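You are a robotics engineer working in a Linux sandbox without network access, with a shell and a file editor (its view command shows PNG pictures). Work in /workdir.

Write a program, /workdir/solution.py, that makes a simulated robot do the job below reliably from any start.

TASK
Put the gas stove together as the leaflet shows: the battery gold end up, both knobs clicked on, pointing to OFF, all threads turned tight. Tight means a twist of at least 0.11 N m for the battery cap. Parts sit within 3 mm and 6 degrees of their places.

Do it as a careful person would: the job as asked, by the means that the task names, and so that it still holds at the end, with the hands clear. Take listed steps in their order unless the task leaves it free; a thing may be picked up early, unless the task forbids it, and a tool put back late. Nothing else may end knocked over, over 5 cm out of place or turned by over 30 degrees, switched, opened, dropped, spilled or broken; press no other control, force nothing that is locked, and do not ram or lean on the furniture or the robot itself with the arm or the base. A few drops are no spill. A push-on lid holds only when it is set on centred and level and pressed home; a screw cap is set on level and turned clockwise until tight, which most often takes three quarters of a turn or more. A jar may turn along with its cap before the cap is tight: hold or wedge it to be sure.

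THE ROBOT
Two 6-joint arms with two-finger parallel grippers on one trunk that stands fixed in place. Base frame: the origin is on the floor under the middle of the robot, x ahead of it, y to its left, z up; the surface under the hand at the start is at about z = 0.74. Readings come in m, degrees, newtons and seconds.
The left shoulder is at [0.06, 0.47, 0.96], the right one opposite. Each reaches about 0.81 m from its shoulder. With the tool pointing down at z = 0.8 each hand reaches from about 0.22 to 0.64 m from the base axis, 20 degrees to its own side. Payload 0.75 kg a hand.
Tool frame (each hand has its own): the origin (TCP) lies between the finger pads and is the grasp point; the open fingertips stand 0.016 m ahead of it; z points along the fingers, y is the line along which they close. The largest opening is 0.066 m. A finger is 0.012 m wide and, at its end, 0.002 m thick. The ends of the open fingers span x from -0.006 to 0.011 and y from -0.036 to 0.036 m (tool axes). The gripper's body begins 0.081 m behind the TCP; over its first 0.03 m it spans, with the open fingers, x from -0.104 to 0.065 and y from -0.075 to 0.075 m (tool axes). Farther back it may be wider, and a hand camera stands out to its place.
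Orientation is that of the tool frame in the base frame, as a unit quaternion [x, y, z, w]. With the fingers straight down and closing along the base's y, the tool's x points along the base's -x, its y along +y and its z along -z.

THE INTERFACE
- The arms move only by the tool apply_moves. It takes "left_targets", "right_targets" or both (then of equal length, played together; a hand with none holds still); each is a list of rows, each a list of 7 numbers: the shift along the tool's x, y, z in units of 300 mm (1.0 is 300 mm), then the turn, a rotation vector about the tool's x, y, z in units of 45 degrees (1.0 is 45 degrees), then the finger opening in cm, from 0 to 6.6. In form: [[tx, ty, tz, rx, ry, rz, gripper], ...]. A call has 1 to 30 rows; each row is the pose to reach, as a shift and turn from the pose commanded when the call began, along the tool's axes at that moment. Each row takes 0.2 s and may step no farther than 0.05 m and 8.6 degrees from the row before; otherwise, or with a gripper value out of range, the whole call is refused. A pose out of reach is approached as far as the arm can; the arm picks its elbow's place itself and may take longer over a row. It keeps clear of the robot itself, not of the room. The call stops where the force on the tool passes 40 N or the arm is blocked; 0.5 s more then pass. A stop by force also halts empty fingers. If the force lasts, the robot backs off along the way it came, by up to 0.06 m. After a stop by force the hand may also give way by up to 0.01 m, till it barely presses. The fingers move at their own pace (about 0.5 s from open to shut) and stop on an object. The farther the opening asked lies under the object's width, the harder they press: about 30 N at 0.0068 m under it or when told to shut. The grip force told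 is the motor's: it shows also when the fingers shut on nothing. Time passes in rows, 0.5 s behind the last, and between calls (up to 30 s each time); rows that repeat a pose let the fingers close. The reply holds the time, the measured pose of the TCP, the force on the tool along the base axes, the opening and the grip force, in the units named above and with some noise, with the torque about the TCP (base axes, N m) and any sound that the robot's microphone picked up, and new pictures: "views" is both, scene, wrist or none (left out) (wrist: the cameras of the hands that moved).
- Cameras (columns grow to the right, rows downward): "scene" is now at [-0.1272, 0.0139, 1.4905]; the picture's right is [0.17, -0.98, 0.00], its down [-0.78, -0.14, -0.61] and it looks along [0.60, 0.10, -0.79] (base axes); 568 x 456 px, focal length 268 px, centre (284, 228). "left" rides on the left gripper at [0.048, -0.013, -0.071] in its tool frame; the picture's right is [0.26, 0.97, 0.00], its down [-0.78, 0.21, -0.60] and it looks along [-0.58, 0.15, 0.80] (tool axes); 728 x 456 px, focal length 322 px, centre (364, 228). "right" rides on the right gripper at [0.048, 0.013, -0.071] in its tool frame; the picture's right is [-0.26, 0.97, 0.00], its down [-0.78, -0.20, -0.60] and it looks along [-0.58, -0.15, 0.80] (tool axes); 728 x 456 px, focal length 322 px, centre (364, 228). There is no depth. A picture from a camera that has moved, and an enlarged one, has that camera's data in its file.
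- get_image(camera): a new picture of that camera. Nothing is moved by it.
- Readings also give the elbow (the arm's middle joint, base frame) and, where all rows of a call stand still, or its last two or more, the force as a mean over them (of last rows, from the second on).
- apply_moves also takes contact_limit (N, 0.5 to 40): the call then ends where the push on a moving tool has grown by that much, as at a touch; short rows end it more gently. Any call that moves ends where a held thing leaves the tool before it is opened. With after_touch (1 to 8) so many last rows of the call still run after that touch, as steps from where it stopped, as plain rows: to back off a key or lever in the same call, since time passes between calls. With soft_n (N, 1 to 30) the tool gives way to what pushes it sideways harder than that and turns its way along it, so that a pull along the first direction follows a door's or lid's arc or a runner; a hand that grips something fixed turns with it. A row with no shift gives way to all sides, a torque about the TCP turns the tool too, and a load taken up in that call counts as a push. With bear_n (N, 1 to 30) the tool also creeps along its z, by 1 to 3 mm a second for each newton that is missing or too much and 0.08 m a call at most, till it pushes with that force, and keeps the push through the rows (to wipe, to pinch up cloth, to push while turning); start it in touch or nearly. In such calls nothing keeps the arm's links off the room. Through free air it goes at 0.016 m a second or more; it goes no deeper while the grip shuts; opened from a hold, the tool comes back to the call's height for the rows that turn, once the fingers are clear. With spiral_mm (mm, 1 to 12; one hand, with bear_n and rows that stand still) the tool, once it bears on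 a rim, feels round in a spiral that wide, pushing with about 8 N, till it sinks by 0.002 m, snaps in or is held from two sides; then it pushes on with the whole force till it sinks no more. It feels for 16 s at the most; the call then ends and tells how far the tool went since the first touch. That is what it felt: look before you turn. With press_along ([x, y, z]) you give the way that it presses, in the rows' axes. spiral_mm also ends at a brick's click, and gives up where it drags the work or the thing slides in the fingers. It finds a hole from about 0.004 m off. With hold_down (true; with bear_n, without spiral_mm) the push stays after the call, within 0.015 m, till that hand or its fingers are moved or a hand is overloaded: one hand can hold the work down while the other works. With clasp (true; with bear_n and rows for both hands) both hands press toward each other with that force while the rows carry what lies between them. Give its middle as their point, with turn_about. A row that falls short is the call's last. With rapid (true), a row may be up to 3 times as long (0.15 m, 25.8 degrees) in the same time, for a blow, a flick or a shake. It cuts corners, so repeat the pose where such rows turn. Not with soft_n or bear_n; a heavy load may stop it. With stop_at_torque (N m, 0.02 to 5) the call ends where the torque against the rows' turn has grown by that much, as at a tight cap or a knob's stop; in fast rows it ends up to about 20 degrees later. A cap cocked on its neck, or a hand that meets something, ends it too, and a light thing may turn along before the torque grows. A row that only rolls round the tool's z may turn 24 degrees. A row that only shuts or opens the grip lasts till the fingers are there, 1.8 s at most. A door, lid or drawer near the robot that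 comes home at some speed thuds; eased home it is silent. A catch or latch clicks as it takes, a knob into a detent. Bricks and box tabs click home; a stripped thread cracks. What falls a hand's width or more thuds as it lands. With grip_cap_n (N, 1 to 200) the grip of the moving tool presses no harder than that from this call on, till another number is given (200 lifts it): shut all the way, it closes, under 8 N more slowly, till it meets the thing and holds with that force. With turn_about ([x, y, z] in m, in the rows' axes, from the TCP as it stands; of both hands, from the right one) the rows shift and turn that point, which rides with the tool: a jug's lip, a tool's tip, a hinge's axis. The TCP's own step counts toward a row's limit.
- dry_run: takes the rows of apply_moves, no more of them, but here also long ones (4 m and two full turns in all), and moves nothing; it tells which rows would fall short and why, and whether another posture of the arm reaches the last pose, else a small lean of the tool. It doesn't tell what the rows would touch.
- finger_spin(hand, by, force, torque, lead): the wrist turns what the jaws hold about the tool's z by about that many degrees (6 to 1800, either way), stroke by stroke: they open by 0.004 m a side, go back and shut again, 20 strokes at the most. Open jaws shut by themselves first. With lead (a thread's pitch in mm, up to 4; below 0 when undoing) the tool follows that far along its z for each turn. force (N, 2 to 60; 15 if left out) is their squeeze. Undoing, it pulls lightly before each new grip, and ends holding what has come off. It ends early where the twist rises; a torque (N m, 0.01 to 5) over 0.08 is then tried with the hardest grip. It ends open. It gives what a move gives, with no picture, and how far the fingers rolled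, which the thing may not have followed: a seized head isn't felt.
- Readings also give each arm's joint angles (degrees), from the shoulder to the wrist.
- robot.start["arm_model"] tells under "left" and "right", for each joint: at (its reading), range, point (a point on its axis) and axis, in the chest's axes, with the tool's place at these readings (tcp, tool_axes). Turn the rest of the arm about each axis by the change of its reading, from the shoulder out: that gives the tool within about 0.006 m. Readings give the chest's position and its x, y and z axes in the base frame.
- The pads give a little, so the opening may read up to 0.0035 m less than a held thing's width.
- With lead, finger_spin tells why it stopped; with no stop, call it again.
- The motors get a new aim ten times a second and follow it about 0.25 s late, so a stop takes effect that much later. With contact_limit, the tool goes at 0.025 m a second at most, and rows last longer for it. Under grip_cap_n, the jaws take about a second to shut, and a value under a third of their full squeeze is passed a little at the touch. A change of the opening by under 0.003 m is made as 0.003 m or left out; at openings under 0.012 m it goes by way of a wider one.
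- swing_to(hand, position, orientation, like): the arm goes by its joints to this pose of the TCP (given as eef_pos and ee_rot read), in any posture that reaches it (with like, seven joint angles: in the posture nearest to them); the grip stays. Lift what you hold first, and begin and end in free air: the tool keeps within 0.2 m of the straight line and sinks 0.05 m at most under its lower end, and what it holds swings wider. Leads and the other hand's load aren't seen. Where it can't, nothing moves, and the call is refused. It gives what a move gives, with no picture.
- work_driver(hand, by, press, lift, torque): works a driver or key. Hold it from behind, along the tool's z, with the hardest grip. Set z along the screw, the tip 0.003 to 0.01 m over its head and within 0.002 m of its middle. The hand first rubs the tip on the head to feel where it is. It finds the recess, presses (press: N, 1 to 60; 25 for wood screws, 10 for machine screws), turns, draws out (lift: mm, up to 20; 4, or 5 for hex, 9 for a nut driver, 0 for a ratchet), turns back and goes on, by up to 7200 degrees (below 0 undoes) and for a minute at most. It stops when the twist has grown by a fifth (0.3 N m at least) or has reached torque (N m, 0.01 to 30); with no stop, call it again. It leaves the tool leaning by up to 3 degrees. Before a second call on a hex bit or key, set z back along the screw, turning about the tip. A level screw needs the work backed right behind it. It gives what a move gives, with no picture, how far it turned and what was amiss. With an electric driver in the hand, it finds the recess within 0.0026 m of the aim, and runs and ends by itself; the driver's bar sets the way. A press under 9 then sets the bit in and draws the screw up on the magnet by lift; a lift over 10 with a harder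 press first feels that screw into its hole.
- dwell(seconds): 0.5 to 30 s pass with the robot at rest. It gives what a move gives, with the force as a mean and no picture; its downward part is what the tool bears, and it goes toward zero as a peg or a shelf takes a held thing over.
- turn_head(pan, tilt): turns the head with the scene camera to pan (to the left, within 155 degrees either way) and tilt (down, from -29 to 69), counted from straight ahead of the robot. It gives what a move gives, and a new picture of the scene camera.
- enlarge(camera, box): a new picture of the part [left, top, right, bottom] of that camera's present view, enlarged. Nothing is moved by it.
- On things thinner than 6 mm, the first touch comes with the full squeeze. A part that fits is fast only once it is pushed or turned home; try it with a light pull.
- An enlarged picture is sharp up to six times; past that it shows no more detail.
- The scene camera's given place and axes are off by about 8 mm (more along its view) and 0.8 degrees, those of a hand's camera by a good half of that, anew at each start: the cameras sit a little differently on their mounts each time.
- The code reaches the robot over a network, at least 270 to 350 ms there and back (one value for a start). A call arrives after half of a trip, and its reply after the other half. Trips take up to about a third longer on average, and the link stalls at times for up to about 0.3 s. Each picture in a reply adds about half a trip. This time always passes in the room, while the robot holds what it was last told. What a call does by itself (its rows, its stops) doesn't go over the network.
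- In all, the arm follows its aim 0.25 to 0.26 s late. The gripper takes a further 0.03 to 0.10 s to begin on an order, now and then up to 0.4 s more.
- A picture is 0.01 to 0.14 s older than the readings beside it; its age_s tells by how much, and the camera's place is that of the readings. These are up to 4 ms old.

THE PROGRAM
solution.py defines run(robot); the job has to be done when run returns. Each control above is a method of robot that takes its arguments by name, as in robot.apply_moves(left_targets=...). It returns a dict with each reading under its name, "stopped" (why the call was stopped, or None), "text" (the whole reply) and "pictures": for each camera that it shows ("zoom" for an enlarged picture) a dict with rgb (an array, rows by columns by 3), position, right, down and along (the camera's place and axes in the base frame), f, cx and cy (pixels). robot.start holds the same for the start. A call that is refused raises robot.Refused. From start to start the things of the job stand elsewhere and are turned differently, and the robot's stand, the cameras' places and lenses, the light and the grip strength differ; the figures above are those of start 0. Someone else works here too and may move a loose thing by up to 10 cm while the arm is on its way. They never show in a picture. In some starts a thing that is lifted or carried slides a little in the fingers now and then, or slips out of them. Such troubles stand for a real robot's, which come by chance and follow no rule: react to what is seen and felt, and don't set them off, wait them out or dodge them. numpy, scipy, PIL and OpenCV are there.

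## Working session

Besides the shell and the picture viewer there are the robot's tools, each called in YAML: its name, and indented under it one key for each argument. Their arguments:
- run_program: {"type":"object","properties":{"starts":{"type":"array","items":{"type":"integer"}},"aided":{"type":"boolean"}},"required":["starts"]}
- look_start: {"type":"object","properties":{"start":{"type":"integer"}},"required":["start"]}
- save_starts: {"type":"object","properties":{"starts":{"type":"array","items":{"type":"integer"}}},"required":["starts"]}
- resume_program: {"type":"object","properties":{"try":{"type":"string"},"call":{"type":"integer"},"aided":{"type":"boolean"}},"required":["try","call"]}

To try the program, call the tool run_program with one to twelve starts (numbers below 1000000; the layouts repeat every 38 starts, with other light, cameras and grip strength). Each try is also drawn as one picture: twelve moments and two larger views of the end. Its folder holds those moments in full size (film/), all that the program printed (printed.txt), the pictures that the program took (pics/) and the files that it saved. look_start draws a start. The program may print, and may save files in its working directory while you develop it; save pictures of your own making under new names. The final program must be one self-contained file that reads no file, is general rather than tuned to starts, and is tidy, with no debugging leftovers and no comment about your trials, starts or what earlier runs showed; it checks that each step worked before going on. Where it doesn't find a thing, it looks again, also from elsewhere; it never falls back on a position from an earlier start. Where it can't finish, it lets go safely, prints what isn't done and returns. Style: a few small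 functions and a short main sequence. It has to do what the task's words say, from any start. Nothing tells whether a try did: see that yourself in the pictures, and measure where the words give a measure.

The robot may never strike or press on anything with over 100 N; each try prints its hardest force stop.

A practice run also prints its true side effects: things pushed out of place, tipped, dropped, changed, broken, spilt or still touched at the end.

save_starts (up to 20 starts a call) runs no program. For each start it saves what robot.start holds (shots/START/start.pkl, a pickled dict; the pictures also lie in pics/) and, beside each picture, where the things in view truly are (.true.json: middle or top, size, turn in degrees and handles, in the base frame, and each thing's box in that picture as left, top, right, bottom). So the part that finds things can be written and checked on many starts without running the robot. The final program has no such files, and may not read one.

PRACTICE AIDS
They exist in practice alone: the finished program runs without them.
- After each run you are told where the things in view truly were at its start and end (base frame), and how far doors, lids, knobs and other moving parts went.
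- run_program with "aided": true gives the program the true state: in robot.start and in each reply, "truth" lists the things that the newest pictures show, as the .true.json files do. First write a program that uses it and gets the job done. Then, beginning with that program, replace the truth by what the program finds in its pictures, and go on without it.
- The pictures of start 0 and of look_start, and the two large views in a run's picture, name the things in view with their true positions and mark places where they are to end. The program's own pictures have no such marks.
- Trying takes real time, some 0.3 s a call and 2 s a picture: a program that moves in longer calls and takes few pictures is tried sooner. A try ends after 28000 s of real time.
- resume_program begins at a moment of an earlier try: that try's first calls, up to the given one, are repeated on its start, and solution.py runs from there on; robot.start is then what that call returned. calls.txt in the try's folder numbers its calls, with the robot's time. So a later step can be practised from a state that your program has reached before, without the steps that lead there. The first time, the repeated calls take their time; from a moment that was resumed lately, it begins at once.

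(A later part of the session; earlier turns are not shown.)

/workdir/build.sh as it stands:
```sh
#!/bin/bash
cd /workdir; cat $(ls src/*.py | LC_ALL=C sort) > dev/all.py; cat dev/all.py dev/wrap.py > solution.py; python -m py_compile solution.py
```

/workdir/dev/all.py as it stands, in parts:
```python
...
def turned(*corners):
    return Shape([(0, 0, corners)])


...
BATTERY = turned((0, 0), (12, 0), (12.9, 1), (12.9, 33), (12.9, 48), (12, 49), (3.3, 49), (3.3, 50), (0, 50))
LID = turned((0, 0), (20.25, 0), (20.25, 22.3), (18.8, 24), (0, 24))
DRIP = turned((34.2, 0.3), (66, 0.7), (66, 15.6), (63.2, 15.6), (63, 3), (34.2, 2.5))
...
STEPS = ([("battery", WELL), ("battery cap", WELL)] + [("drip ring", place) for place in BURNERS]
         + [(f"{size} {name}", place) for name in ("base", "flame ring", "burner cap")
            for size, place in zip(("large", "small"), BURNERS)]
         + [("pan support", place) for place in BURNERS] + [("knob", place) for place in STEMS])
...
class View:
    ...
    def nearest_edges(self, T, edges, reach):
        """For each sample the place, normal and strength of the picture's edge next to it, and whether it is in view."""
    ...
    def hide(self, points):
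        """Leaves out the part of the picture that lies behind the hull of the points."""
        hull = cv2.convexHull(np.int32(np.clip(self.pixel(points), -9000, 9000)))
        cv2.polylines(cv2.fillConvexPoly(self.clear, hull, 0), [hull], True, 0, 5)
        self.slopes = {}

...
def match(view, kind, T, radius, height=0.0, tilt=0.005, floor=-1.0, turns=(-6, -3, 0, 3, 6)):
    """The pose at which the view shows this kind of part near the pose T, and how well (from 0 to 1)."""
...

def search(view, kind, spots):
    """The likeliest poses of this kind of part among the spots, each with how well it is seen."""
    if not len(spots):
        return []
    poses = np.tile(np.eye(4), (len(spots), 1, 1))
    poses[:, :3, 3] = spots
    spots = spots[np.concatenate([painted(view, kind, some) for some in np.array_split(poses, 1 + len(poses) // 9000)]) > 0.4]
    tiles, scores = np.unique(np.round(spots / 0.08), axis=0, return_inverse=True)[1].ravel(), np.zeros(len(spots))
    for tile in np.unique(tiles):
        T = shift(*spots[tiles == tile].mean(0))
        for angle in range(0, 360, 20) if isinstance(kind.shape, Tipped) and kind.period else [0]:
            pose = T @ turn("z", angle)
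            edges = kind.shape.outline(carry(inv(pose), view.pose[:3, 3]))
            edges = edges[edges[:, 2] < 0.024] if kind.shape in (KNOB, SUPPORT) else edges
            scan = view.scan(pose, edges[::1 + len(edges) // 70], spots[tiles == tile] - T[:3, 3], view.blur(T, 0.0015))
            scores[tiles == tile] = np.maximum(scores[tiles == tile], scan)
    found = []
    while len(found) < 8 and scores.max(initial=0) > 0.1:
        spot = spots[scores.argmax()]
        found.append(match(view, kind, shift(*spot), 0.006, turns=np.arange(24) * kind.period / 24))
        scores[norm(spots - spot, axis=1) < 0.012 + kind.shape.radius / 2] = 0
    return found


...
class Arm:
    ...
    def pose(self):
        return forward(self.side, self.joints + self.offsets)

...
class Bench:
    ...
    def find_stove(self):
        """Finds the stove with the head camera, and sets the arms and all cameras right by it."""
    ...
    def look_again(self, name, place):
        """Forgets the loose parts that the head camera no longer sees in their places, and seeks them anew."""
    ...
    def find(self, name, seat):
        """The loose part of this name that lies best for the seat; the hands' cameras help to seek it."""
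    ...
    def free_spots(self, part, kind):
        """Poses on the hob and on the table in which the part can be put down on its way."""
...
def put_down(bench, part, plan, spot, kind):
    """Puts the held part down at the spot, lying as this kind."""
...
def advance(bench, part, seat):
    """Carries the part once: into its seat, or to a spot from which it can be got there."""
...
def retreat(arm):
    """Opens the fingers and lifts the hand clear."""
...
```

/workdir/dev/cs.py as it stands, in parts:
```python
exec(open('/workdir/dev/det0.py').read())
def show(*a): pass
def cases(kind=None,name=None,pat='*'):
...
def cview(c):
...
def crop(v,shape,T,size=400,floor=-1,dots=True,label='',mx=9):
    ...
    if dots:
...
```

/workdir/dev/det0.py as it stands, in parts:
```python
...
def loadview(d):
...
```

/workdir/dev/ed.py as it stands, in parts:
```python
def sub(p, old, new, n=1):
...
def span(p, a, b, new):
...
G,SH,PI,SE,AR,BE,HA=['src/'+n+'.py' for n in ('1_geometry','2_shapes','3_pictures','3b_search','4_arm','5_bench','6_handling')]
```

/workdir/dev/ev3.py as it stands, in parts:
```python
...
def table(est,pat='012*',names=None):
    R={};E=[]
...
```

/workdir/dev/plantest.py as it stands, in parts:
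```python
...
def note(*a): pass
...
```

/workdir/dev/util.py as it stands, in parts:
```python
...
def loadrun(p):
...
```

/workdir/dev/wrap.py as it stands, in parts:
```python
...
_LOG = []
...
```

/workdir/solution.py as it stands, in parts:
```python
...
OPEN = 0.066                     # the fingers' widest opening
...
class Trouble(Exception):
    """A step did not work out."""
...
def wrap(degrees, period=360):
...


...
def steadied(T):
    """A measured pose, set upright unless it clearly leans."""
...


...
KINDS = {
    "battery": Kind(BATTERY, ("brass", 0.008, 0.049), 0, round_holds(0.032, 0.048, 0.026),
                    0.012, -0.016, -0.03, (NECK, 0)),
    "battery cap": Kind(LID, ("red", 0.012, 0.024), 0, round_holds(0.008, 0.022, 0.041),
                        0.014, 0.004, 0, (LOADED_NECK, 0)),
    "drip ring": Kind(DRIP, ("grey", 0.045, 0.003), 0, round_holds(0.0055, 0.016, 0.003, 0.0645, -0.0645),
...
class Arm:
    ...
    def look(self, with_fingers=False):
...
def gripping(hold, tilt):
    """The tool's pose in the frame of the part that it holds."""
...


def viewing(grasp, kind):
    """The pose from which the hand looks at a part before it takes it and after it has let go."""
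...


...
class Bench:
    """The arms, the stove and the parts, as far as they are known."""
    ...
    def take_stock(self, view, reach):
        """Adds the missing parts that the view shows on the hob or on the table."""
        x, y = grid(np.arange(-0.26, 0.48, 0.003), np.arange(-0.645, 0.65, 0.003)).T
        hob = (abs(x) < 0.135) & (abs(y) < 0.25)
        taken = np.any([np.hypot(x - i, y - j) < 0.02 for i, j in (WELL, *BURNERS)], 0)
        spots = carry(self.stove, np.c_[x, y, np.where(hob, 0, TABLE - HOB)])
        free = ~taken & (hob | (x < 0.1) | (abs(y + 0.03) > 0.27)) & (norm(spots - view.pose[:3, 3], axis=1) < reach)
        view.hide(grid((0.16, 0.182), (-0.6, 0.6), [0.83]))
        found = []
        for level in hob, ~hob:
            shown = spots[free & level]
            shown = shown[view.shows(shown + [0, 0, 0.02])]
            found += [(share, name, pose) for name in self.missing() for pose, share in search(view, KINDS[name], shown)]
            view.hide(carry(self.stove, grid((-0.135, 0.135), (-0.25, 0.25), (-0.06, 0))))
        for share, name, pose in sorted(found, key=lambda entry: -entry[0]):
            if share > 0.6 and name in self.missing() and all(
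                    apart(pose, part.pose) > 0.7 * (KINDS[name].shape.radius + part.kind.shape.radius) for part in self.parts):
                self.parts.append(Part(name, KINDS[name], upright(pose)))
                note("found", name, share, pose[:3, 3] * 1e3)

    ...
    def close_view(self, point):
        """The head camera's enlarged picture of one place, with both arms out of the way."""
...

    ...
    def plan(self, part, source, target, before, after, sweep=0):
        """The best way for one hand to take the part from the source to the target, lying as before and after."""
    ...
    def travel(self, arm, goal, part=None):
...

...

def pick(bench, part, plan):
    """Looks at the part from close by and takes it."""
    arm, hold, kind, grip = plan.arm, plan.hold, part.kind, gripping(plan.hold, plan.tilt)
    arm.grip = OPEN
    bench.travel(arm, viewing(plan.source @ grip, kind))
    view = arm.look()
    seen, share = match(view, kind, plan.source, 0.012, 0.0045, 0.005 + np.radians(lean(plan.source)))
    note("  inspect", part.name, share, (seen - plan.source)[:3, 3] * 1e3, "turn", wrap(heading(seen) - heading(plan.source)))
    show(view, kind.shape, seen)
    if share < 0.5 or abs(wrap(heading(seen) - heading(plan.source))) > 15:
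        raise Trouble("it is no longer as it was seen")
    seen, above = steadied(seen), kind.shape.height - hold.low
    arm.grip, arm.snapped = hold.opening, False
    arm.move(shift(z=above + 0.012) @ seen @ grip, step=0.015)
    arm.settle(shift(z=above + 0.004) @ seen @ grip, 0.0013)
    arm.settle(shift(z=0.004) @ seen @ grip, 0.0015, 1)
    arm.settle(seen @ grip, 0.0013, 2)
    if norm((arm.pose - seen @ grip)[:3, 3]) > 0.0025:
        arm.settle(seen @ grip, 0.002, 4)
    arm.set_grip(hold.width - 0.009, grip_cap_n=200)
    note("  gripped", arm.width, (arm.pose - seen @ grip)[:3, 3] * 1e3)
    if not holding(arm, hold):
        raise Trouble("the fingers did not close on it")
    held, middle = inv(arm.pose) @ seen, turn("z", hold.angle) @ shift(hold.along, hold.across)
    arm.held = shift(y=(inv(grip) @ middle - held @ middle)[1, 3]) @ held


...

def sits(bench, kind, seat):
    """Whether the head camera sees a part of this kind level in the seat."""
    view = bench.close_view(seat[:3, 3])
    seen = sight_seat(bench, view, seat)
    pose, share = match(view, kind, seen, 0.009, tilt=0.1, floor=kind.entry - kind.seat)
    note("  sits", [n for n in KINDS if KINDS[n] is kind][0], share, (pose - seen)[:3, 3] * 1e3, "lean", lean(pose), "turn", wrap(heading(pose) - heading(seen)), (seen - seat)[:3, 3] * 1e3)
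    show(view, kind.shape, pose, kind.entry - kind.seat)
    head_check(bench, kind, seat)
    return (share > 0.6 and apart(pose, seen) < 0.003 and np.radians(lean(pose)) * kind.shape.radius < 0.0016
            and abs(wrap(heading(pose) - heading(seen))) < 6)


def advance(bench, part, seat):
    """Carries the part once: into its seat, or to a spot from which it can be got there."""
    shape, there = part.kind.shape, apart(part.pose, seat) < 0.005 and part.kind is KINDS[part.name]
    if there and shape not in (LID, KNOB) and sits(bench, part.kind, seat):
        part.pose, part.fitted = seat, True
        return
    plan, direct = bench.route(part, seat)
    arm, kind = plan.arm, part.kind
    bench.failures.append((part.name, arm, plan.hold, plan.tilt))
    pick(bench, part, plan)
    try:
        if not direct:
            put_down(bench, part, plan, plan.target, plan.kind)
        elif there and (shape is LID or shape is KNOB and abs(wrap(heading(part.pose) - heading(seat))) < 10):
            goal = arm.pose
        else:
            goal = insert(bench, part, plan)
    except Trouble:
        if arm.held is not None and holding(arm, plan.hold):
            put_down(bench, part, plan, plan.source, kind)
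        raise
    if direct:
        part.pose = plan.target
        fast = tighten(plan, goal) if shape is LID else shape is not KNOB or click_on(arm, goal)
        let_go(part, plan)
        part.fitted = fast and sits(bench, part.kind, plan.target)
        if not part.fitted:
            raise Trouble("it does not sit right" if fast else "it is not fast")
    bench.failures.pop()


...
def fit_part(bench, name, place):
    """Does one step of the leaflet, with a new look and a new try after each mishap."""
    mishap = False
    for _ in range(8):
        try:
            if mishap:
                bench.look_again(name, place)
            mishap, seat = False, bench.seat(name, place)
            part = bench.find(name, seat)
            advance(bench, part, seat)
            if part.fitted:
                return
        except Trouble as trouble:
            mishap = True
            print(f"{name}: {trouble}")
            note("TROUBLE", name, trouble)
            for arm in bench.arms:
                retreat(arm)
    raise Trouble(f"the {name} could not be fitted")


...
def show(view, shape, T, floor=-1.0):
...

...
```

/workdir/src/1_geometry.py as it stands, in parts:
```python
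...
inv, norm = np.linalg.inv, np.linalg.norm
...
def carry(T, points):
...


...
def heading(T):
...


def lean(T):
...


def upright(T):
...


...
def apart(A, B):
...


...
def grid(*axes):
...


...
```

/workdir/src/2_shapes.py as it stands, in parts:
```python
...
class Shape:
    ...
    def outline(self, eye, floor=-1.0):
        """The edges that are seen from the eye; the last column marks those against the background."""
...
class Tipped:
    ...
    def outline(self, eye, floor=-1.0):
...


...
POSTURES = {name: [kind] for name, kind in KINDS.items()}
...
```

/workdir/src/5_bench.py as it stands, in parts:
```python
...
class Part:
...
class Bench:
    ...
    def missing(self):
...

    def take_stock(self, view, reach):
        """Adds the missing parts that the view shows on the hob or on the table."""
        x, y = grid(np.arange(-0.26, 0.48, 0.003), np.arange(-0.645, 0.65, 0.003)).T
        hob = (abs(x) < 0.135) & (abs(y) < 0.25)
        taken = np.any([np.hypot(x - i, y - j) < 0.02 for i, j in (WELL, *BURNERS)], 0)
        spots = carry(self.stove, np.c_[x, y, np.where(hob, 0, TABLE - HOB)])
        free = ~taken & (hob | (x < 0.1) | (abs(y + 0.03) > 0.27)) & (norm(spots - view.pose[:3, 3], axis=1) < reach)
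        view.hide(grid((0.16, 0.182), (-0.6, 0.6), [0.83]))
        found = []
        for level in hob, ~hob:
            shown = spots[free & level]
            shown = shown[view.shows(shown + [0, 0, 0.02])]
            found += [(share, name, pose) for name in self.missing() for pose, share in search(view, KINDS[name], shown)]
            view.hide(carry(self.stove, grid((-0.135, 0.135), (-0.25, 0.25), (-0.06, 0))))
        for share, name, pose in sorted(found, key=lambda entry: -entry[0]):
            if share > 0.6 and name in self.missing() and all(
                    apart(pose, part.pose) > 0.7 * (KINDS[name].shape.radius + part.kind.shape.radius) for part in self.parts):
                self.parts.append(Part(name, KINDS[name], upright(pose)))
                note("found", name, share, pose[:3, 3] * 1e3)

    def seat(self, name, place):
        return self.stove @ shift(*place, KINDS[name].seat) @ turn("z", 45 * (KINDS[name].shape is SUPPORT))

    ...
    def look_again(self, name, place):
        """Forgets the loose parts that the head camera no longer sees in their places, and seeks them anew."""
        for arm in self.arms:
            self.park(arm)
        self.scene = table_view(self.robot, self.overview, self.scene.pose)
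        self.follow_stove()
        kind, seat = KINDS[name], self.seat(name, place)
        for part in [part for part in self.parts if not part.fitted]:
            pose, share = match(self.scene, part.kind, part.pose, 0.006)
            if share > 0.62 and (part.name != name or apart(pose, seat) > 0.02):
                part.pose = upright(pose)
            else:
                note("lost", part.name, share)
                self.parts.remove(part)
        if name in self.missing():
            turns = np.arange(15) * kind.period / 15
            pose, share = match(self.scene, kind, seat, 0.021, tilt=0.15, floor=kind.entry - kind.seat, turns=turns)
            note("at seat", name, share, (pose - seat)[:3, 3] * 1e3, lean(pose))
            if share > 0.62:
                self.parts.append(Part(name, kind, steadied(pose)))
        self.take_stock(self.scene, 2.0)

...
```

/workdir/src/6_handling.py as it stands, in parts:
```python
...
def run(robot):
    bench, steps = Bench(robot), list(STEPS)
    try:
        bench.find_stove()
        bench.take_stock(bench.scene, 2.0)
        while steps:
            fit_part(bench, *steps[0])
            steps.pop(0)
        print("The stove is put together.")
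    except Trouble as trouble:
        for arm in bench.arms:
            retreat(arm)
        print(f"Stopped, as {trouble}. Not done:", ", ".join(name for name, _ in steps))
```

```bash
cd /workdir && export OMP_NUM_THREADS=1 && cat dev/det0.py dev/rp.py | head -60 && cat > dev/ev4.py <<'E'
exec(open('/workdir/dev/cs.py').read())
def evidence(view, kind, T, floor=-1.0):
    edges = kind.shape.outline(carry(inv(T), view.pose[:3, 3]), floor)
    _, _, strength, seen = view.nearest_edges(T, edges, 1)
    return np.minimum(strength / 0.15, 1).sum() - 0.5 * seen.sum()
C=cases('inspect',None,sys.argv[1]); R={}
for c in C:
    if len(POSTURES[c['name']])<3: continue
    v=cview(c); out=[]
    for k in POSTURES[c['name']][::2]:
        T,s=match(v,k,c['T'],.012,.0045); out+=[s,evidence(v,k,T)]
    R.setdefault(c['name'],[]).append((c['run'][-2:],c['call'],*out))
for n,r in R.items():
    print('%16s'%n,' '.join('%s:%d %.0f/%.0f|%.0f/%.0f '%(x[0],x[1],100*x[2],x[3],100*x[4],x[5]) for x in r))
E
time python dev/ev4.py '012*'
```

```text
import glob,pickle,time,sys
exec(open('/workdir/dev/util.py').read())
exec(open('/workdir/dev/all.py').read())
NAMES = {"igniter battery": "battery", "stove knob": "knob", "large burner base": "large base", "small burner base": "small base"}
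def note(*a): pass
def loadview(d):
    j=pickle.load(open(d+'/joined.pkl','rb')); im=cv2.imread(d+'/joined.png')[...,::-1]
    v=View(dict(rgb=np.ascontiguousarray(im),f=j['f'],cx=j['centre'][0],cy=j['centre'][1]),j['pose'])
    seen,_,_,holes=locate_stove(v,shift(.5,0,HOB),.4)
    c=[t for t in j['truth'] if t['name']=='gas stove'][0]['centre']; stove=shift(c[0],c[1]+.011,HOB)
    v.pose=stove@inv(seen)@v.pose
    parts={}
    for t in j['truth']:
        n=NAMES.get(t['name'],t['name'])
        if n in KINDS: parts[(n,round(t['centre'][0],2),round(t['centre'][1],2))]=(n,shift(*t['centre'][:2],TABLE)@turn('z',t['yaw']+(45 if n=='pan support' else 90)))
    return v,stove,list(parts.values()),holes
# offline replay helpers
exec(open('/workdir/dev/util.py').read())
class Replay:
    class Refused(Exception): pass
    class End(Exception): pass
    def __init__(s,L): s.L=L; s.i=0; s.start=s._rep(0)
    def _rep(s,i):
        r=dict(s.L[i][2]); r['pictures']={k:getpic(s.L,i,k) for k in r['pictures']}; return r
    def __getattr__(s,name):
        def call(**kw):
            s.i+=1
            if s.i>=len(s.L): raise Replay.End()
            assert s.L[s.i][0]==name,(s.i,s.L[s.i][0],name)
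            return s._rep(s.i)
        return call
def run_code(run):
    d=sorted(glob.glob('/workdir/runs/'+run))[-1]
    return open(d+'/solution.py').read().split('# ---- development wrapper')[0]
def last_reading(L,i):
    while 'left_eef_pos' not in L[i][2]: i-=1
    return L[i][2]
def view_at(L,i,arms,scene=None):
    cam=L[i][1].get('camera')
    pic=getpic(L,i)
    if cam=='scene': return View(pic,scene.pose)
    a=arms[cam]; a.take(last_reading(L,i)); return a.look(pic)
def overlay(view,T,E,im=None,col=(0,255,0),scale=1):
    im=cv2.resize(view.rgb,None,fx=scale,fy=scale,interpolation=cv2.INTER_CUBIC) if im is None else im
    for u,v in view.pixel(carry(T,E[:,:3]))*scale:
        if 1<=u<im.shape[1]-1 and 1<=v<im.shape[0]-1: im[int(v-.5):int(v-.5)+2,int(u-.5):int(u-.5)+2]=col
    return im
def note(*a): pass
     battery cap 84:69 68/11|79/10  85:68 82/19|59/2  86:66 73/16|75/15  87:62 89/36|84/21  88:67 71/14|74/11  89:74 73/19|77/15  90:92 0/-33|0/-20  90:102 96/37|98/32  91:68 91/24|96/24 
      large base 84:243 85/69|71/17  84:261 78/53|41/-9  85:273 71/42|51/-2  85:293 84/66|80/23  86:238 86/71|68/16  86:256 77/53|56/7  87:193 84/67|63/10  87:210 74/47|51/-3  88:250 87/72|70/15  88:270 85/66|74/14  89:267 78/56|65/11  89:286 77/53|50/0  90:239 79/49|59/2  91:252 80/59|56/4  91:270 78/55|68/5  91:291 81/48|75/6 
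      small base 84:284 84/50|70/10  85:315 77/44|60/4  85:334 67/28|47/-6  86:281 81/53|60/8  86:300 82/56|65/12  87:233 79/47|66/10  88:295 78/49|61/7  88:313 70/35|50/0  89:311 83/56|67/13  89:329 69/32|37/-12  90:267 82/55|67/12  90:284 82/56|67/10  91:316 72/38|51/-0  91:337 79/50|72/14 
large flame ring 84:309 84/54|71/-2  84:327 91/71|73/-6  85:357 88/50|72/-2  85:377 83/45|73/-3  85:395 97/66|77/-4  86:324 92/69|79/2  86:344 89/61|79/0  87:253 88/54|76/1  87:271 87/63|75/-6  88:335 87/56|76/-10  88:354 96/55|74/-10  89:355 95/50|76/-3  89:376 82/57|70/-8  90:308 95/62|78/-8  90:328 94/42|95/-9  91:360 90/55|81/6  91:381 88/61|78/-0  91:401 95/59|81/0 
small flame ring 84:350 94/55|80/3  85:418 89/51|70/-13  85:435 90/51|80/5  86:368 91/57|77/0  86:389 93/56|73/-1  87:293 92/52|71/-7  88:379 82/46|72/-4  88:397 94/55|78/6  89:396 80/34|74/-6  89:414 93/56|69/-5  90:356 87/58|77/3  90:374 91/59|78/6  91:423 82/51|70/-13  91:443 93/49|71/-0 
large burner cap 84:372 93/22|93/5  84:393 98/20|98/36  85:458 88/9|88/3  85:478 81/13|71/-12  86:415 95/26|95/5  86:434 95/18|94/3  87:318 93/37|91/4  87:338 96/24|95/1  88:418 95/24|98/8  88:436 94/20|93/-1  89:437 76/19|83/-2  90:397 76/19|63/-7 
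small burner cap 84:416 87/21|90/1  85:500 94/11|94/3  85:518 92/18|82/-0  86:459 90/23|88/-4  86:476 94/16|97/2  87:360 95/25|82/2  87:427 95/25|95/6  88:458 87/21|69/-1  89:463 86/17|65/-8  90:429 89/24|88/3  90:446 81/22|69/-2 
real	0m17.198s
user	0m15.880s
sys	0m0.974s
```

```bash
cd /workdir && cp -r src src_bak3 && cat > /tmp/e.py <<'E'
exec(open('/workdir/dev/ed.py').read())
sub(SE,'''def search(view, kind, spots):''','''def evidence(view, kind, T):
    """How many more of the outline's samples the view shows than lacks: this tells look-alikes apart."""
    _, _, strength, seen = view.nearest_edges(T, kind.shape.outline(carry(inv(T), view.pose[:3, 3])), 1)
    return np.minimum(strength / 0.15, 1).sum() - seen.sum() / 2


def which_way_up(view, name, kind, T):
    """The part seen as this kind at the pose T, or as the other way up if that fits the view clearly better."""
    ways = POSTURES[name][::2]
    for other in [way for way in ways if way is not kind and kind in ways]:
        pose, share = match(view, other, T, 0.009, 0.0075, 0.005 + np.radians(lean(T)))
        note("  way up", name, evidence(view, kind, T), evidence(view, other, pose), share)
        if share > 0.6 and evidence(view, other, pose) > evidence(view, kind, T) + 5:
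            return other, pose
    return kind, T


def search(view, kind, spots):''')
sub(BE,'''    def take_stock(self, view, reach):
        """Adds the missing parts that the view shows on the hob or on the table."""''','''    def take_stock(self, view, reach, postures=3):
        """Adds the missing parts that the view shows on the hob or on the table, in so many of their postures."""''')
span(BE,'''            found += [(share, name, pose) for name''','''    def seat(self, name, place):''','''            found += [(evidence(view, kind, pose), Part(name, kind, upright(pose)))
                      for name in self.missing() for kind in POSTURES[name][:postures]
                      for pose, share in search(view, kind, shown) if share > 0.6]
            view.hide(carry(self.stove, grid((-0.135, 0.135), (-0.25, 0.25), (-0.06, 0))))
        for _, new in sorted(found, key=lambda entry: -entry[0]):
            if new.name in self.missing() and all(
                    apart(new.pose, part.pose) > 0.7 * (new.kind.shape.radius + part.kind.shape.radius) for part in self.parts):
                self.parts.append(new)
                note("found", new.name, [k is new.kind for k in POSTURES[new.name]].index(True), _, new.pose[:3, 3] * 1e3, heading(new.pose))

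''')
sub(BE,'''            if share > 0.62 and (part.name != name or apart(pose, seat) > 0.02):''','''            if share > 0.62 and part.name != name:''')
sub(HA,'''        bench.take_stock(bench.scene, 2.0)''','''        bench.take_stock(bench.scene, 2.0, postures=1)''')
E
python /tmp/e.py; cat dev/ed.py; cat dev/det1.py; grep -n "def take_stock" -A24 src/5_bench.py | tail -14
```

```text
def sub(p, old, new, n=1):
    p='/workdir/'+p; s=open(p).read(); assert old in s, (p, old); open(p,'w').write(s.replace(old,new,n))
def span(p, a, b, new):
    p='/workdir/'+p; s=open(p).read(); i=s.index(a); j=s.index(b,i) if b else len(s); open(p,'w').write(s[:i]+new+s[j:])
G,SH,PI,SE,AR,BE,HA=['src/'+n+'.py' for n in ('1_geometry','2_shapes','3_pictures','3b_search','4_arm','5_bench','6_handling')]
exec(open('/workdir/dev/det0.py').read())
for d in sorted(glob.glob('/workdir/runs/010*'))[int(sys.argv[1])::2]:
    v,stove,parts,h=loadview(d); t0=time.time()
    v.hide(grid((0,.182),(-.6,.6),[.83])); v.hide(carry(stove,grid((-.135,.135),(-.25,.25),(-.06,0))))
    sp=grid(np.arange(-.26,.48,.003),np.arange(-.64,.64,.003),[TABLE-HOB])
    sp=sp[((abs(sp[:,0])>.14)|(abs(sp[:,1])>.255))&((sp[:,0]<.1)|(abs(sp[:,1]+.03)>.27))]; sp=carry(stove,sp)
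    o=[];worst=[]
    for n,k in KINDS.items():
        f=search(v,k,sp); tr=[T for m,T in parts if m==n]
        good=[max([(s,T) for T,s in f if apart(T,U)<.008],key=lambda x:x[0],default=(0,U)) for U in tr]
        bad=max([s for T,s in f if min(apart(T,U) for U in tr)>.008],default=0)
        o.append('%s %s/%d'%(''.join(w[0] for w in n.split()),','.join('%d'%(100*s) for s,T in good),100*bad))
        worst+=[(apart(T,U)*1e3,abs(wrap(heading(T)-heading(U),k.period)) if k.period else 0) for (s,T),U in zip(good,tr)]
    print(d[-2:],' | '.join(o),np.max(worst,0).round(0),round(time.time()-t0),flush=True)
88-            shown = shown[view.shows(shown + [0, 0, 0.02])]
89-            found += [(evidence(view, kind, pose), Part(name, kind, upright(pose)))
90-                      for name in self.missing() for kind in POSTURES[name][:postures]
91-                      for pose, share in search(view, kind, shown) if share > 0.6]
92-            view.hide(carry(self.stove, grid((-0.135, 0.135), (-0.25, 0.25), (-0.06, 0))))
93-        for _, new in sorted(found, key=lambda entry: -entry[0]):
94-            if new.name in self.missing() and all(
95-                    apart(new.pose, part.pose) > 0.7 * (new.kind.shape.radius + part.kind.shape.radius) for part in self.parts):
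96-                self.parts.append(new)
97-                note("found", new.name, [k is new.kind for k in POSTURES[new.name]].index(True), _, new.pose[:3, 3] * 1e3, heading(new.pose))
98-
99-    def seat(self, name, place):
100-        return self.stove @ shift(*place, KINDS[name].seat) @ turn("z", 45 * (KINDS[name].shape is SUPPORT))
101-
```

```bash
cd /workdir && export OMP_NUM_THREADS=1 && cat > /tmp/e.py <<'E'
exec(open('/workdir/dev/ed.py').read())
span(HA,'''def pick(bench, part, plan):''','''    arm.grip, arm.snapped''','''def inspect(bench, part, plan):
    """Looks at the part from close by, to learn just where and which way up it lies."""
    arm = plan.arm
    arm.grip = OPEN
    bench.travel(arm, viewing(plan.source @ gripping(plan.hold, plan.tilt), part.kind))
    view = arm.look()
    seen, share = match(view, part.kind, plan.source, 0.012, 0.0045, 0.005 + np.radians(lean(plan.source)))
    note("  inspect", part.name, share, (seen - plan.source)[:3, 3] * 1e3, "turn", wrap(heading(seen) - heading(plan.source)))
    show(view, part.kind.shape, seen)
    if share < 0.5 or abs(wrap(heading(seen) - heading(plan.source))) > 15:
        raise Trouble("it is no longer as it was seen")
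    part.kind, seen = which_way_up(view, part.name, part.kind, seen)
    part.pose = steadied(seen)


def pick(part, plan):
    arm, hold, grip = plan.arm, plan.hold, gripping(plan.hold, plan.tilt)
    seen, above = part.pose, part.kind.shape.height - hold.low
''')
sub(HA,'''    bench.failures.append((part.name, arm, plan.hold, plan.tilt))
    pick(bench, part, plan)
''','''    bench.failures.append((part.name, arm, plan.hold, plan.tilt))
    inspect(bench, part, plan)
    if part.kind is not kind:
        return
    pick(part, plan)
''')
sub(HA,"for _ in range(8):\n        try:\n            if mishap","for _ in range(12):\n        try:\n            if mishap")
sub(HA,'''            and abs(wrap(heading(pose) - heading(seen))) < 6)''','''            and abs(wrap(heading(pose) - heading(seen))) < 6 and which_way_up(view, name, kind, pose)[0] is kind)''')
sub(HA,'''def sits(bench, kind, seat):
    """Whether the head camera sees a part of this kind level in the seat."""
    view = bench.close_view(seat[:3, 3])''','''def sits(bench, name, seat):
    """Whether the head camera sees a part of this name level and the right way up in the seat."""
    kind, view = KINDS[name], bench.close_view(seat[:3, 3])''')
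sub(HA,'''[n for n in KINDS if KINDS[n] is kind][0], share''','''name, share''')
sub(HA,'sits(bench, part.kind, seat)','sits(bench, part.name, seat)')
sub(HA,'sits(bench, part.kind, plan.target)','sits(bench, part.name, plan.target)')
E
python /tmp/e.py; ./build.sh
cat > dev/ev5.py <<'E'
# which way up, in the head camera's close view of the seated part
exec(open('/workdir/dev/det0.py').read())
for d in sorted(glob.glob('/workdir/runs/'+sys.argv[1])):
    L=loadrun(d); G={}; os.chdir('/tmp'); exec(open(d+'/solution.py').read(),G); exec(open('/workdir/dev/rp.py').read().split("def run_code")[0].split("read())")[1])
    break
E
cat > dev/det2.py <<'E'
exec(open('/workdir/dev/det0.py').read())
for d in sorted(glob.glob('/workdir/runs/010*'))[int(sys.argv[1])::2]:
    v,stove,parts,h=loadview(d); t0=time.time()
    b=Bench.__new__(Bench); b.parts=[]; b.stove=stove
    b.take_stock(v,2.0,int(sys.argv[2]))
    bad=[(p.name,[k is p.kind for k in POSTURES[p.name]].index(True)) for p in b.parts if p.kind is not KINDS[p.name] or min(apart(p.pose,T) for n,T in parts if n==p.name)>.008]
    print(d[-2:],b.missing(),bad,round(time.time()-t0),flush=True)
E
(python dev/det2.py 0 1 & python dev/det2.py 1 1; wait); (python dev/det2.py 0 3 & python dev/det2.py 1 3; wait)
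```

```text
38 [] [] 18
39 [] [] 19
41 [] [] 19
40 [] [] 20
42 [] [] 19
43 [] [] 21
46 ['knob'] [] 19
44 [] [] 19
47 [] [] 19
48 [] [] 20
49 [] [] 18
50 [] [] 20
38 [] [] 50
39 [] [] 51
41 [] [] 51
40 [] [] 53
42 [] [] 53
43 [] [] 54
46 ['knob'] [] 51
44 [] [] 51
47 [] [] 53
48 [] [] 53
49 [] [] 50
50 [] [] 50
```

```bash
cd /workdir && export OMP_NUM_THREADS=1 && cat dev/ev2.py && cat > dev/ev5.py <<'E'
exec(open('/workdir/dev/cs.py').read())
R={}
def note(*a): R.setdefault(a[1],[]).append('%.0f|%.0f/%.0f'%(a[2],a[3],100*a[4])+('!%s:%d'%(c['run'][-2:],c['call']) if a[4]>.6 and a[3]>a[2] else ''))
for c in cases('sits',None,sys.argv[1]):
    if len(POSTURES[c['name']])<3: continue
    v=cview(c); k=KINDS[c['name']]
    T,s=match(v,k,c['T'],.009,tilt=.1,floor=k.entry-k.seat)
    which_way_up(v,c['name'],k,T)
for n,r in R.items(): print('%16s'%n,'  '.join(r))
E
python dev/ev5.py '01*'
```

```text
exec(open('/workdir/dev/cs.py').read())
C=cases('sits',None,sys.argv[1]); R={}
class B: pass
for c in C:
    v=cview(c); k=KINDS[c['name']]; b=B(); b.stove=c['stove']; c['T'][2,3]=HOB+k.seat
    seen=sight_seat(b,v,c['T'])
    T,s=match(v,k,seen,.009,tilt=.1,floor=k.entry-k.seat)
    R.setdefault(c['name'],[]).append('%d (%.1f %.1f) l%.1f%s'%(100*s,*(T-seen)[:2,3]*1e3,lean(T),' h%.0f'%wrap(heading(T)-heading(seen)) if k.period else ''))
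for n,r in R.items():
    print(n,'  ',' | '.join(r))
     battery cap 21|31/95!77:234  37|36/100  36|36/100  33|33/98!84:195  33|34/100!85:227  23|33/100!86:192  36|33/95  28|32/95!88:203  34|31/93  37|36/100  33|36/100!91:197
      large base 62|11/60  54|2/52  56|-9/43  54|13/62  63|18/68  55|15/64  53|6/56  56|5/55  49|10/59  54|7/56  57|9/59  63|18/69
      small base 41|8/58  41|6/56  41|11/62  36|7/57  47|6/56  34|8/58  39|6/56  47|9/59  36|10/61  57|17/71  38|13/63  41|11/61
large flame ring 54|7/83  69|10/88  57|6/77  65|13/87  59|12/92  54|10/87  65|6/82  67|16/90  58|11/89  63|5/81  60|4/83  55|10/83
small flame ring 65|24/92  57|18/87  54|21/86  62|15/84  50|20/89  64|21/85  53|19/85  52|14/83  60|16/86  53|20/91
large burner cap 30|12/98  32|12/100  29|9/94  20|44/100!84:414  28|10/96  32|12/100  30|12/99  29|12/100  28|10/96  30|10/97
small burner cap 21|12/94  25|14/97  24|9/87  27|4/90  24|10/84  27|11/100  23|7/88  21|6/89  26|10/91  25|13/95
```

```bash
cd /workdir && cat > /tmp/e.py <<'E'
exec(open('/workdir/dev/ed.py').read())
sub(SH,"LID = turned((0, 0), (20.25, 0),","LID = turned((0, 21), (17, 21), (17, 0), (20.25, 0),")
E
python /tmp/e.py
cat > build.sh <<'E'
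#!/bin/bash
cd /workdir; cat $(ls src/*.py | LC_ALL=C sort) > dev/all.py; cat dev/all.py dev/wrap.py $1 > solution.py; python -m py_compile solution.py
E
cat > dev/mode_tip.py <<'E'

def _truth(name):
    tr = [t for t in _LOG[-1][2].get('truth', []) if t['name'].split()[-1] == name.split()[-1] and t['name'].split()[0] in (name.split()[0], 'igniter', 'stove')]
    note('  TRUE', [(np.array(t['centre']) * 1e3, t['tilt'], t['yaw']) for t in tr])
def _tip(bench, part, kind):
    plan = min((bench.plan(part, part.pose, spot, part.kind, kind) for spot in bench.free_spots(part, kind)), key=lambda p: p.cost)
    note('TIP', part.name, plan.cost, plan.tilt)
    if plan.cost == np.inf: raise Trouble('no tip plan')
    inspect(bench, part, plan); pick(part, plan); put_down(bench, part, plan, plan.target, kind)
    _truth(part.name); note('  put at', part.pose[:3, 3] * 1e3, heading(part.pose))
def _run(robot):
    bench = Bench(robot); bench.find_stove(); bench.take_stock(bench.scene, 2.0, 1)
    names = [n for n in KINDS if len(POSTURES[n]) > 1]
    names = names[int(robot.start['left_eef_pos'][0] * 1e4) % 8:] + names
    for name in names[:6]:
        place = [p for n, p in STEPS if n == name][0]; seat = bench.seat(name, place)
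        try:
            for kind in POSTURES[name][1:]:
                _tip(bench, bench.find(name, seat), kind)
                bench.look_again(name, place)
        except Trouble as t:
            note('TROUBLE tipping', t)
            for arm in bench.arms: retreat(arm)
            bench.look_again(name, place)
        for k in range(5):
            try:
                part = bench.find(name, seat)
                if part.kind is KINDS[name]: break
                advance(bench, part, seat); _truth(name)
            except Trouble as t:
                note('TROUBLE', t)
                for arm in bench.arms: retreat(arm)
                bench.look_again(name, place); _truth(name)
                if 'nowhere' in str(t): break
        note('RESULT', name); _truth(name)
E
./build.sh dev/mode_tip.py
```

```text
(no output)
```

run_program:
  starts: [1,2,3,5]
  aided: true

```text
start 1: the program ran to its end; ended at 720 s after 362 calls; force stops 0; side effects: none; picture: runs/013_start1/film.png
truly, at the start (base frame, m): drip ring middle [0.478, -0.318, 0.748], turned 98.0 degrees; large burner base middle [0.298, -0.345, 0.752], turned -126.0 degrees; large flame ring middle [0.423, -0.455, 0.749], turned 156.0 degrees; large burner cap middle [0.295, -0.165, 0.748], turned 110.0 degrees; pan support middle [0.745, -0.414, 0.772], turned -146.0 degrees; drip ring middle [0.554, 0.446, 0.748], turned -72.0 degrees; small burner base middle [0.344, 0.351, 0.752], turned -130.0 degrees; small flame ring middle [0.335, 0.527, 0.749], turned 179.0 degrees; small burner cap middle [0.434, 0.443, 0.748], turned -172.0 degrees; pan support middle [0.74, 0.43, 0.772], turned 2.0 degrees; igniter battery middle [0.305, 0.154, 0.765], turned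 167.0 degrees; stove knob middle [0.319, 0.035, 0.754], turned 15.0 degrees; stove knob middle [0.419, 0.345, 0.754], turned -6.0 degrees; battery cap middle [0.277, -0.049, 0.752], turned -37.0 degrees; gas stove middle [0.515, 0.039, 0.785], turned -90.0 degrees
truly, at the end (base frame, m): drip ring middle [0.478, -0.318, 0.748], turned 98.0 degrees; large burner base middle [0.433, 0.165, 0.822], turned -26.0 degrees; large flame ring middle [0.423, -0.455, 0.749], turned 156.0 degrees; large burner cap middle [0.427, -0.127, 0.818], turned 60.0 degrees; pan support middle [0.745, -0.414, 0.772], turned -146.0 degrees; drip ring middle [0.554, 0.446, 0.748], turned -72.0 degrees; small burner base middle [0.394, 0.5, 0.752], turned 146.0 degrees; small flame ring middle [0.335, 0.527, 0.749], turned 179.0 degrees; small burner cap middle [0.425, 0.23, 0.818], turned 15.0 degrees; pan support middle [0.74, 0.43, 0.772], turned 2.0 degrees; igniter battery middle [0.426, -0.072, 0.835], turned 122.0 degrees; stove knob middle [0.319, 0.035, 0.754], turned 15.0 degrees; stove knob middle [0.419, 0.345, 0.754], turned -6.0 degrees; battery cap middle [0.487, 0.23, 0.822], turned -65.0 degrees

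start 2: the program ran to its end; ended at 704 s after 351 calls; force stops 0; side effects: none; picture: runs/013_start2/film.png
truly, at the start (base frame, m): drip ring middle [0.549, -0.447, 0.748], turned -60.0 degrees; large burner base middle [0.334, -0.37, 0.752], turned 178.0 degrees; large flame ring middle [0.315, -0.496, 0.749], turned 128.0 degrees; large burner cap middle [0.306, -0.262, 0.748], turned -156.0 degrees; pan support middle [0.771, -0.415, 0.772], turned 165.0 degrees; drip ring middle [0.449, 0.315, 0.748], turned 170.0 degrees; small burner base middle [0.267, 0.427, 0.752], turned 121.0 degrees; small flame ring middle [0.382, 0.449, 0.749], turned 96.0 degrees; small burner cap middle [0.591, 0.281, 0.748], turned 132.0 degrees; pan support middle [0.651, 0.428, 0.772], turned -87.0 degrees; igniter battery middle [0.303, 0.072, 0.765], turned 53.0 degrees; stove knob middle [0.294, -0.057, 0.754], turned 144.0 degrees; stove knob middle [0.308, 0.017, 0.754], turned -103.0 degrees; battery cap middle [0.336, -0.159, 0.752], turned -140.0 degrees; gas stove middle [0.515, -0.061, 0.785], turned -90.0 degrees
truly, at the end (base frame, m): drip ring middle [0.549, -0.447, 0.748], turned -60.0 degrees; large burner base middle [0.334, -0.37, 0.752], turned 178.0 degrees; large flame ring middle [0.527, 0.008, 0.819], turned -118.0 degrees; large burner cap middle [0.425, -0.063, 0.818], turned -150.0 degrees; pan support middle [0.771, -0.415, 0.772], turned 165.0 degrees; drip ring middle [0.449, 0.315, 0.748], turned 170.0 degrees; small burner base middle [0.456, -0.192, 0.822], turned 93.0 degrees; small flame ring middle [0.399, -0.501, 0.749], turned -146.0 degrees; small burner cap middle [0.421, 0.134, 0.818], turned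 -150.0 degrees; pan support middle [0.651, 0.428, 0.772], turned -87.0 degrees; igniter battery middle [0.486, -0.231, 0.835], turned 88.0 degrees; stove knob middle [0.294, -0.057, 0.754], turned 144.0 degrees; stove knob middle [0.308, 0.017, 0.754], turned -103.0 degrees; battery cap middle [0.336, -0.159, 0.752], turned -140.0 degrees; gas stove middle [0.515, -0.061, 0.785], turned -90.0 degrees; stove leaflet middle [0.858, -0.011, 0.873], turned -84.0 degrees

start 3: the program ran to its end; ended at 440 s after 220 calls; force stops 0; side effects: none; picture: runs/013_start3/film.png
truly, at the start (base frame, m): drip ring middle [0.413, -0.294, 0.748], turned -95.0 degrees; large burner base middle [0.264, -0.196, 0.752], turned 84.0 degrees; large flame ring middle [0.276, -0.312, 0.749], turned 77.0 degrees; large burner cap middle [0.284, -0.097, 0.748], turned 121.0 degrees; pan support middle [0.648, -0.332, 0.772], turned 41.0 degrees; drip ring middle [0.432, 0.557, 0.748], turned -34.0 degrees; small burner base middle [0.272, 0.465, 0.752], turned 111.0 degrees; small flame ring middle [0.241, 0.556, 0.749], turned -29.0 degrees; small burner cap middle [0.231, 0.279, 0.748], turned 57.0 degrees; pan support middle [0.667, 0.503, 0.772], turned 76.0 degrees; igniter battery middle [0.287, 0.346, 0.765], turned -10.0 degrees; stove knob middle [0.282, 0.138, 0.754], turned -128.0 degrees; stove knob middle [0.243, 0.217, 0.754], turned 129.0 degrees; battery cap middle [0.281, -0.016, 0.752], turned -121.0 degrees; gas stove middle [0.465, 0.089, 0.785], turned -90.0 degrees; stove leaflet middle [0.735, 0.082, 0.873], turned -87.0 degrees
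truly, at the end (base frame, m): drip ring middle [0.413, -0.294, 0.748], turned -95.0 degrees; large burner base middle [0.378, 0.28, 0.822], turned -139.0 degrees; large flame ring middle [0.276, -0.312, 0.749], turned 77.0 degrees; large burner cap middle [0.284, -0.097, 0.748], turned 121.0 degrees; pan support middle [0.648, -0.332, 0.772], turned 41.0 degrees; drip ring middle [0.432, 0.557, 0.748], turned -34.0 degrees; small burner base middle [0.234, 0.421, 0.752], turned 114.0 degrees; small flame ring middle [0.241, 0.556, 0.749], turned -29.0 degrees; small burner cap middle [0.231, 0.279, 0.748], turned 57.0 degrees; pan support middle [0.667, 0.503, 0.772], turned 76.0 degrees; igniter battery middle [0.417, -0.043, 0.823], turned -54.0 degrees; stove knob middle [0.282, 0.138, 0.754], turned -128.0 degrees; stove knob middle [0.243, 0.217, 0.754], turned 129.0 degrees; battery cap middle [0.281, -0.016, 0.752], turned -121.0 degrees

start 5: the program ran to its end; ended at 808 s after 358 calls; force stops 0; side effects: none; picture: runs/013_start5/film.png
truly, at the start (base frame, m): drip ring middle [0.414, -0.3, 0.748], turned -80.0 degrees; large burner base middle [0.262, -0.206, 0.752], turned 126.0 degrees; large flame ring middle [0.38, -0.461, 0.749], turned 47.0 degrees; large burner cap middle [0.283, -0.119, 0.748], turned -176.0 degrees; pan support middle [0.63, -0.363, 0.772], turned -159.0 degrees; drip ring middle [0.562, 0.563, 0.748], turned -119.0 degrees; small burner base middle [0.306, 0.399, 0.752], turned -152.0 degrees; small flame ring middle [0.607, 0.428, 0.749], turned 177.0 degrees; small burner cap middle [0.241, 0.224, 0.748], turned -78.0 degrees; pan support middle [0.755, 0.437, 0.772], turned -179.0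 degrees; igniter battery middle [0.262, 0.482, 0.765], turned -161.0 degrees; stove knob middle [0.262, 0.073, 0.754], turned -61.0 degrees; stove knob middle [0.286, 0.136, 0.754], turned -119.0 degrees; battery cap middle [0.245, -0.054, 0.752], turned -94.0 degrees; gas stove middle [0.465, 0.089, 0.785], turned -90.0 degrees; stove leaflet middle [0.752, -0.007, 0.873], turned -98.0 degrees
truly, at the end (base frame, m): drip ring middle [0.414, -0.3, 0.748], turned -80.0 degrees; large burner base middle [0.262, -0.206, 0.752], turned 126.0 degrees; large flame ring middle [0.402, -0.12, 0.819], turned -119.0 degrees; large burner cap middle [0.283, -0.119, 0.748], turned -176.0 degrees; pan support middle [0.63, -0.363, 0.772], turned -159.0 degrees; drip ring middle [0.562, 0.563, 0.748], turned -119.0 degrees; small burner base middle [0.375, 0.14, 0.832], turned 163.0 degrees; small flame ring middle [0.375, 0.279, 0.819], turned 149.0 degrees; small burner cap middle [0.375, 0.1, 0.818], turned 84.0 degrees; pan support middle [0.755, 0.437, 0.772], turned -179.0 degrees; igniter battery middle [0.436, 0.279, 0.835], turned -9.0 degrees; stove knob middle [0.262, 0.073, 0.754], turned -61.0 degrees; stove knob middle [0.286, 0.136, 0.754], turned -119.0 degrees; battery cap middle [0.245, -0.054, 0.752], turned -94.0 degrees; gas stove middle [0.465, 0.089, 0.785], turned -90.0 degrees; stove leaflet middle [0.752, -0.007, 0.873], turned -98.0 degrees
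```

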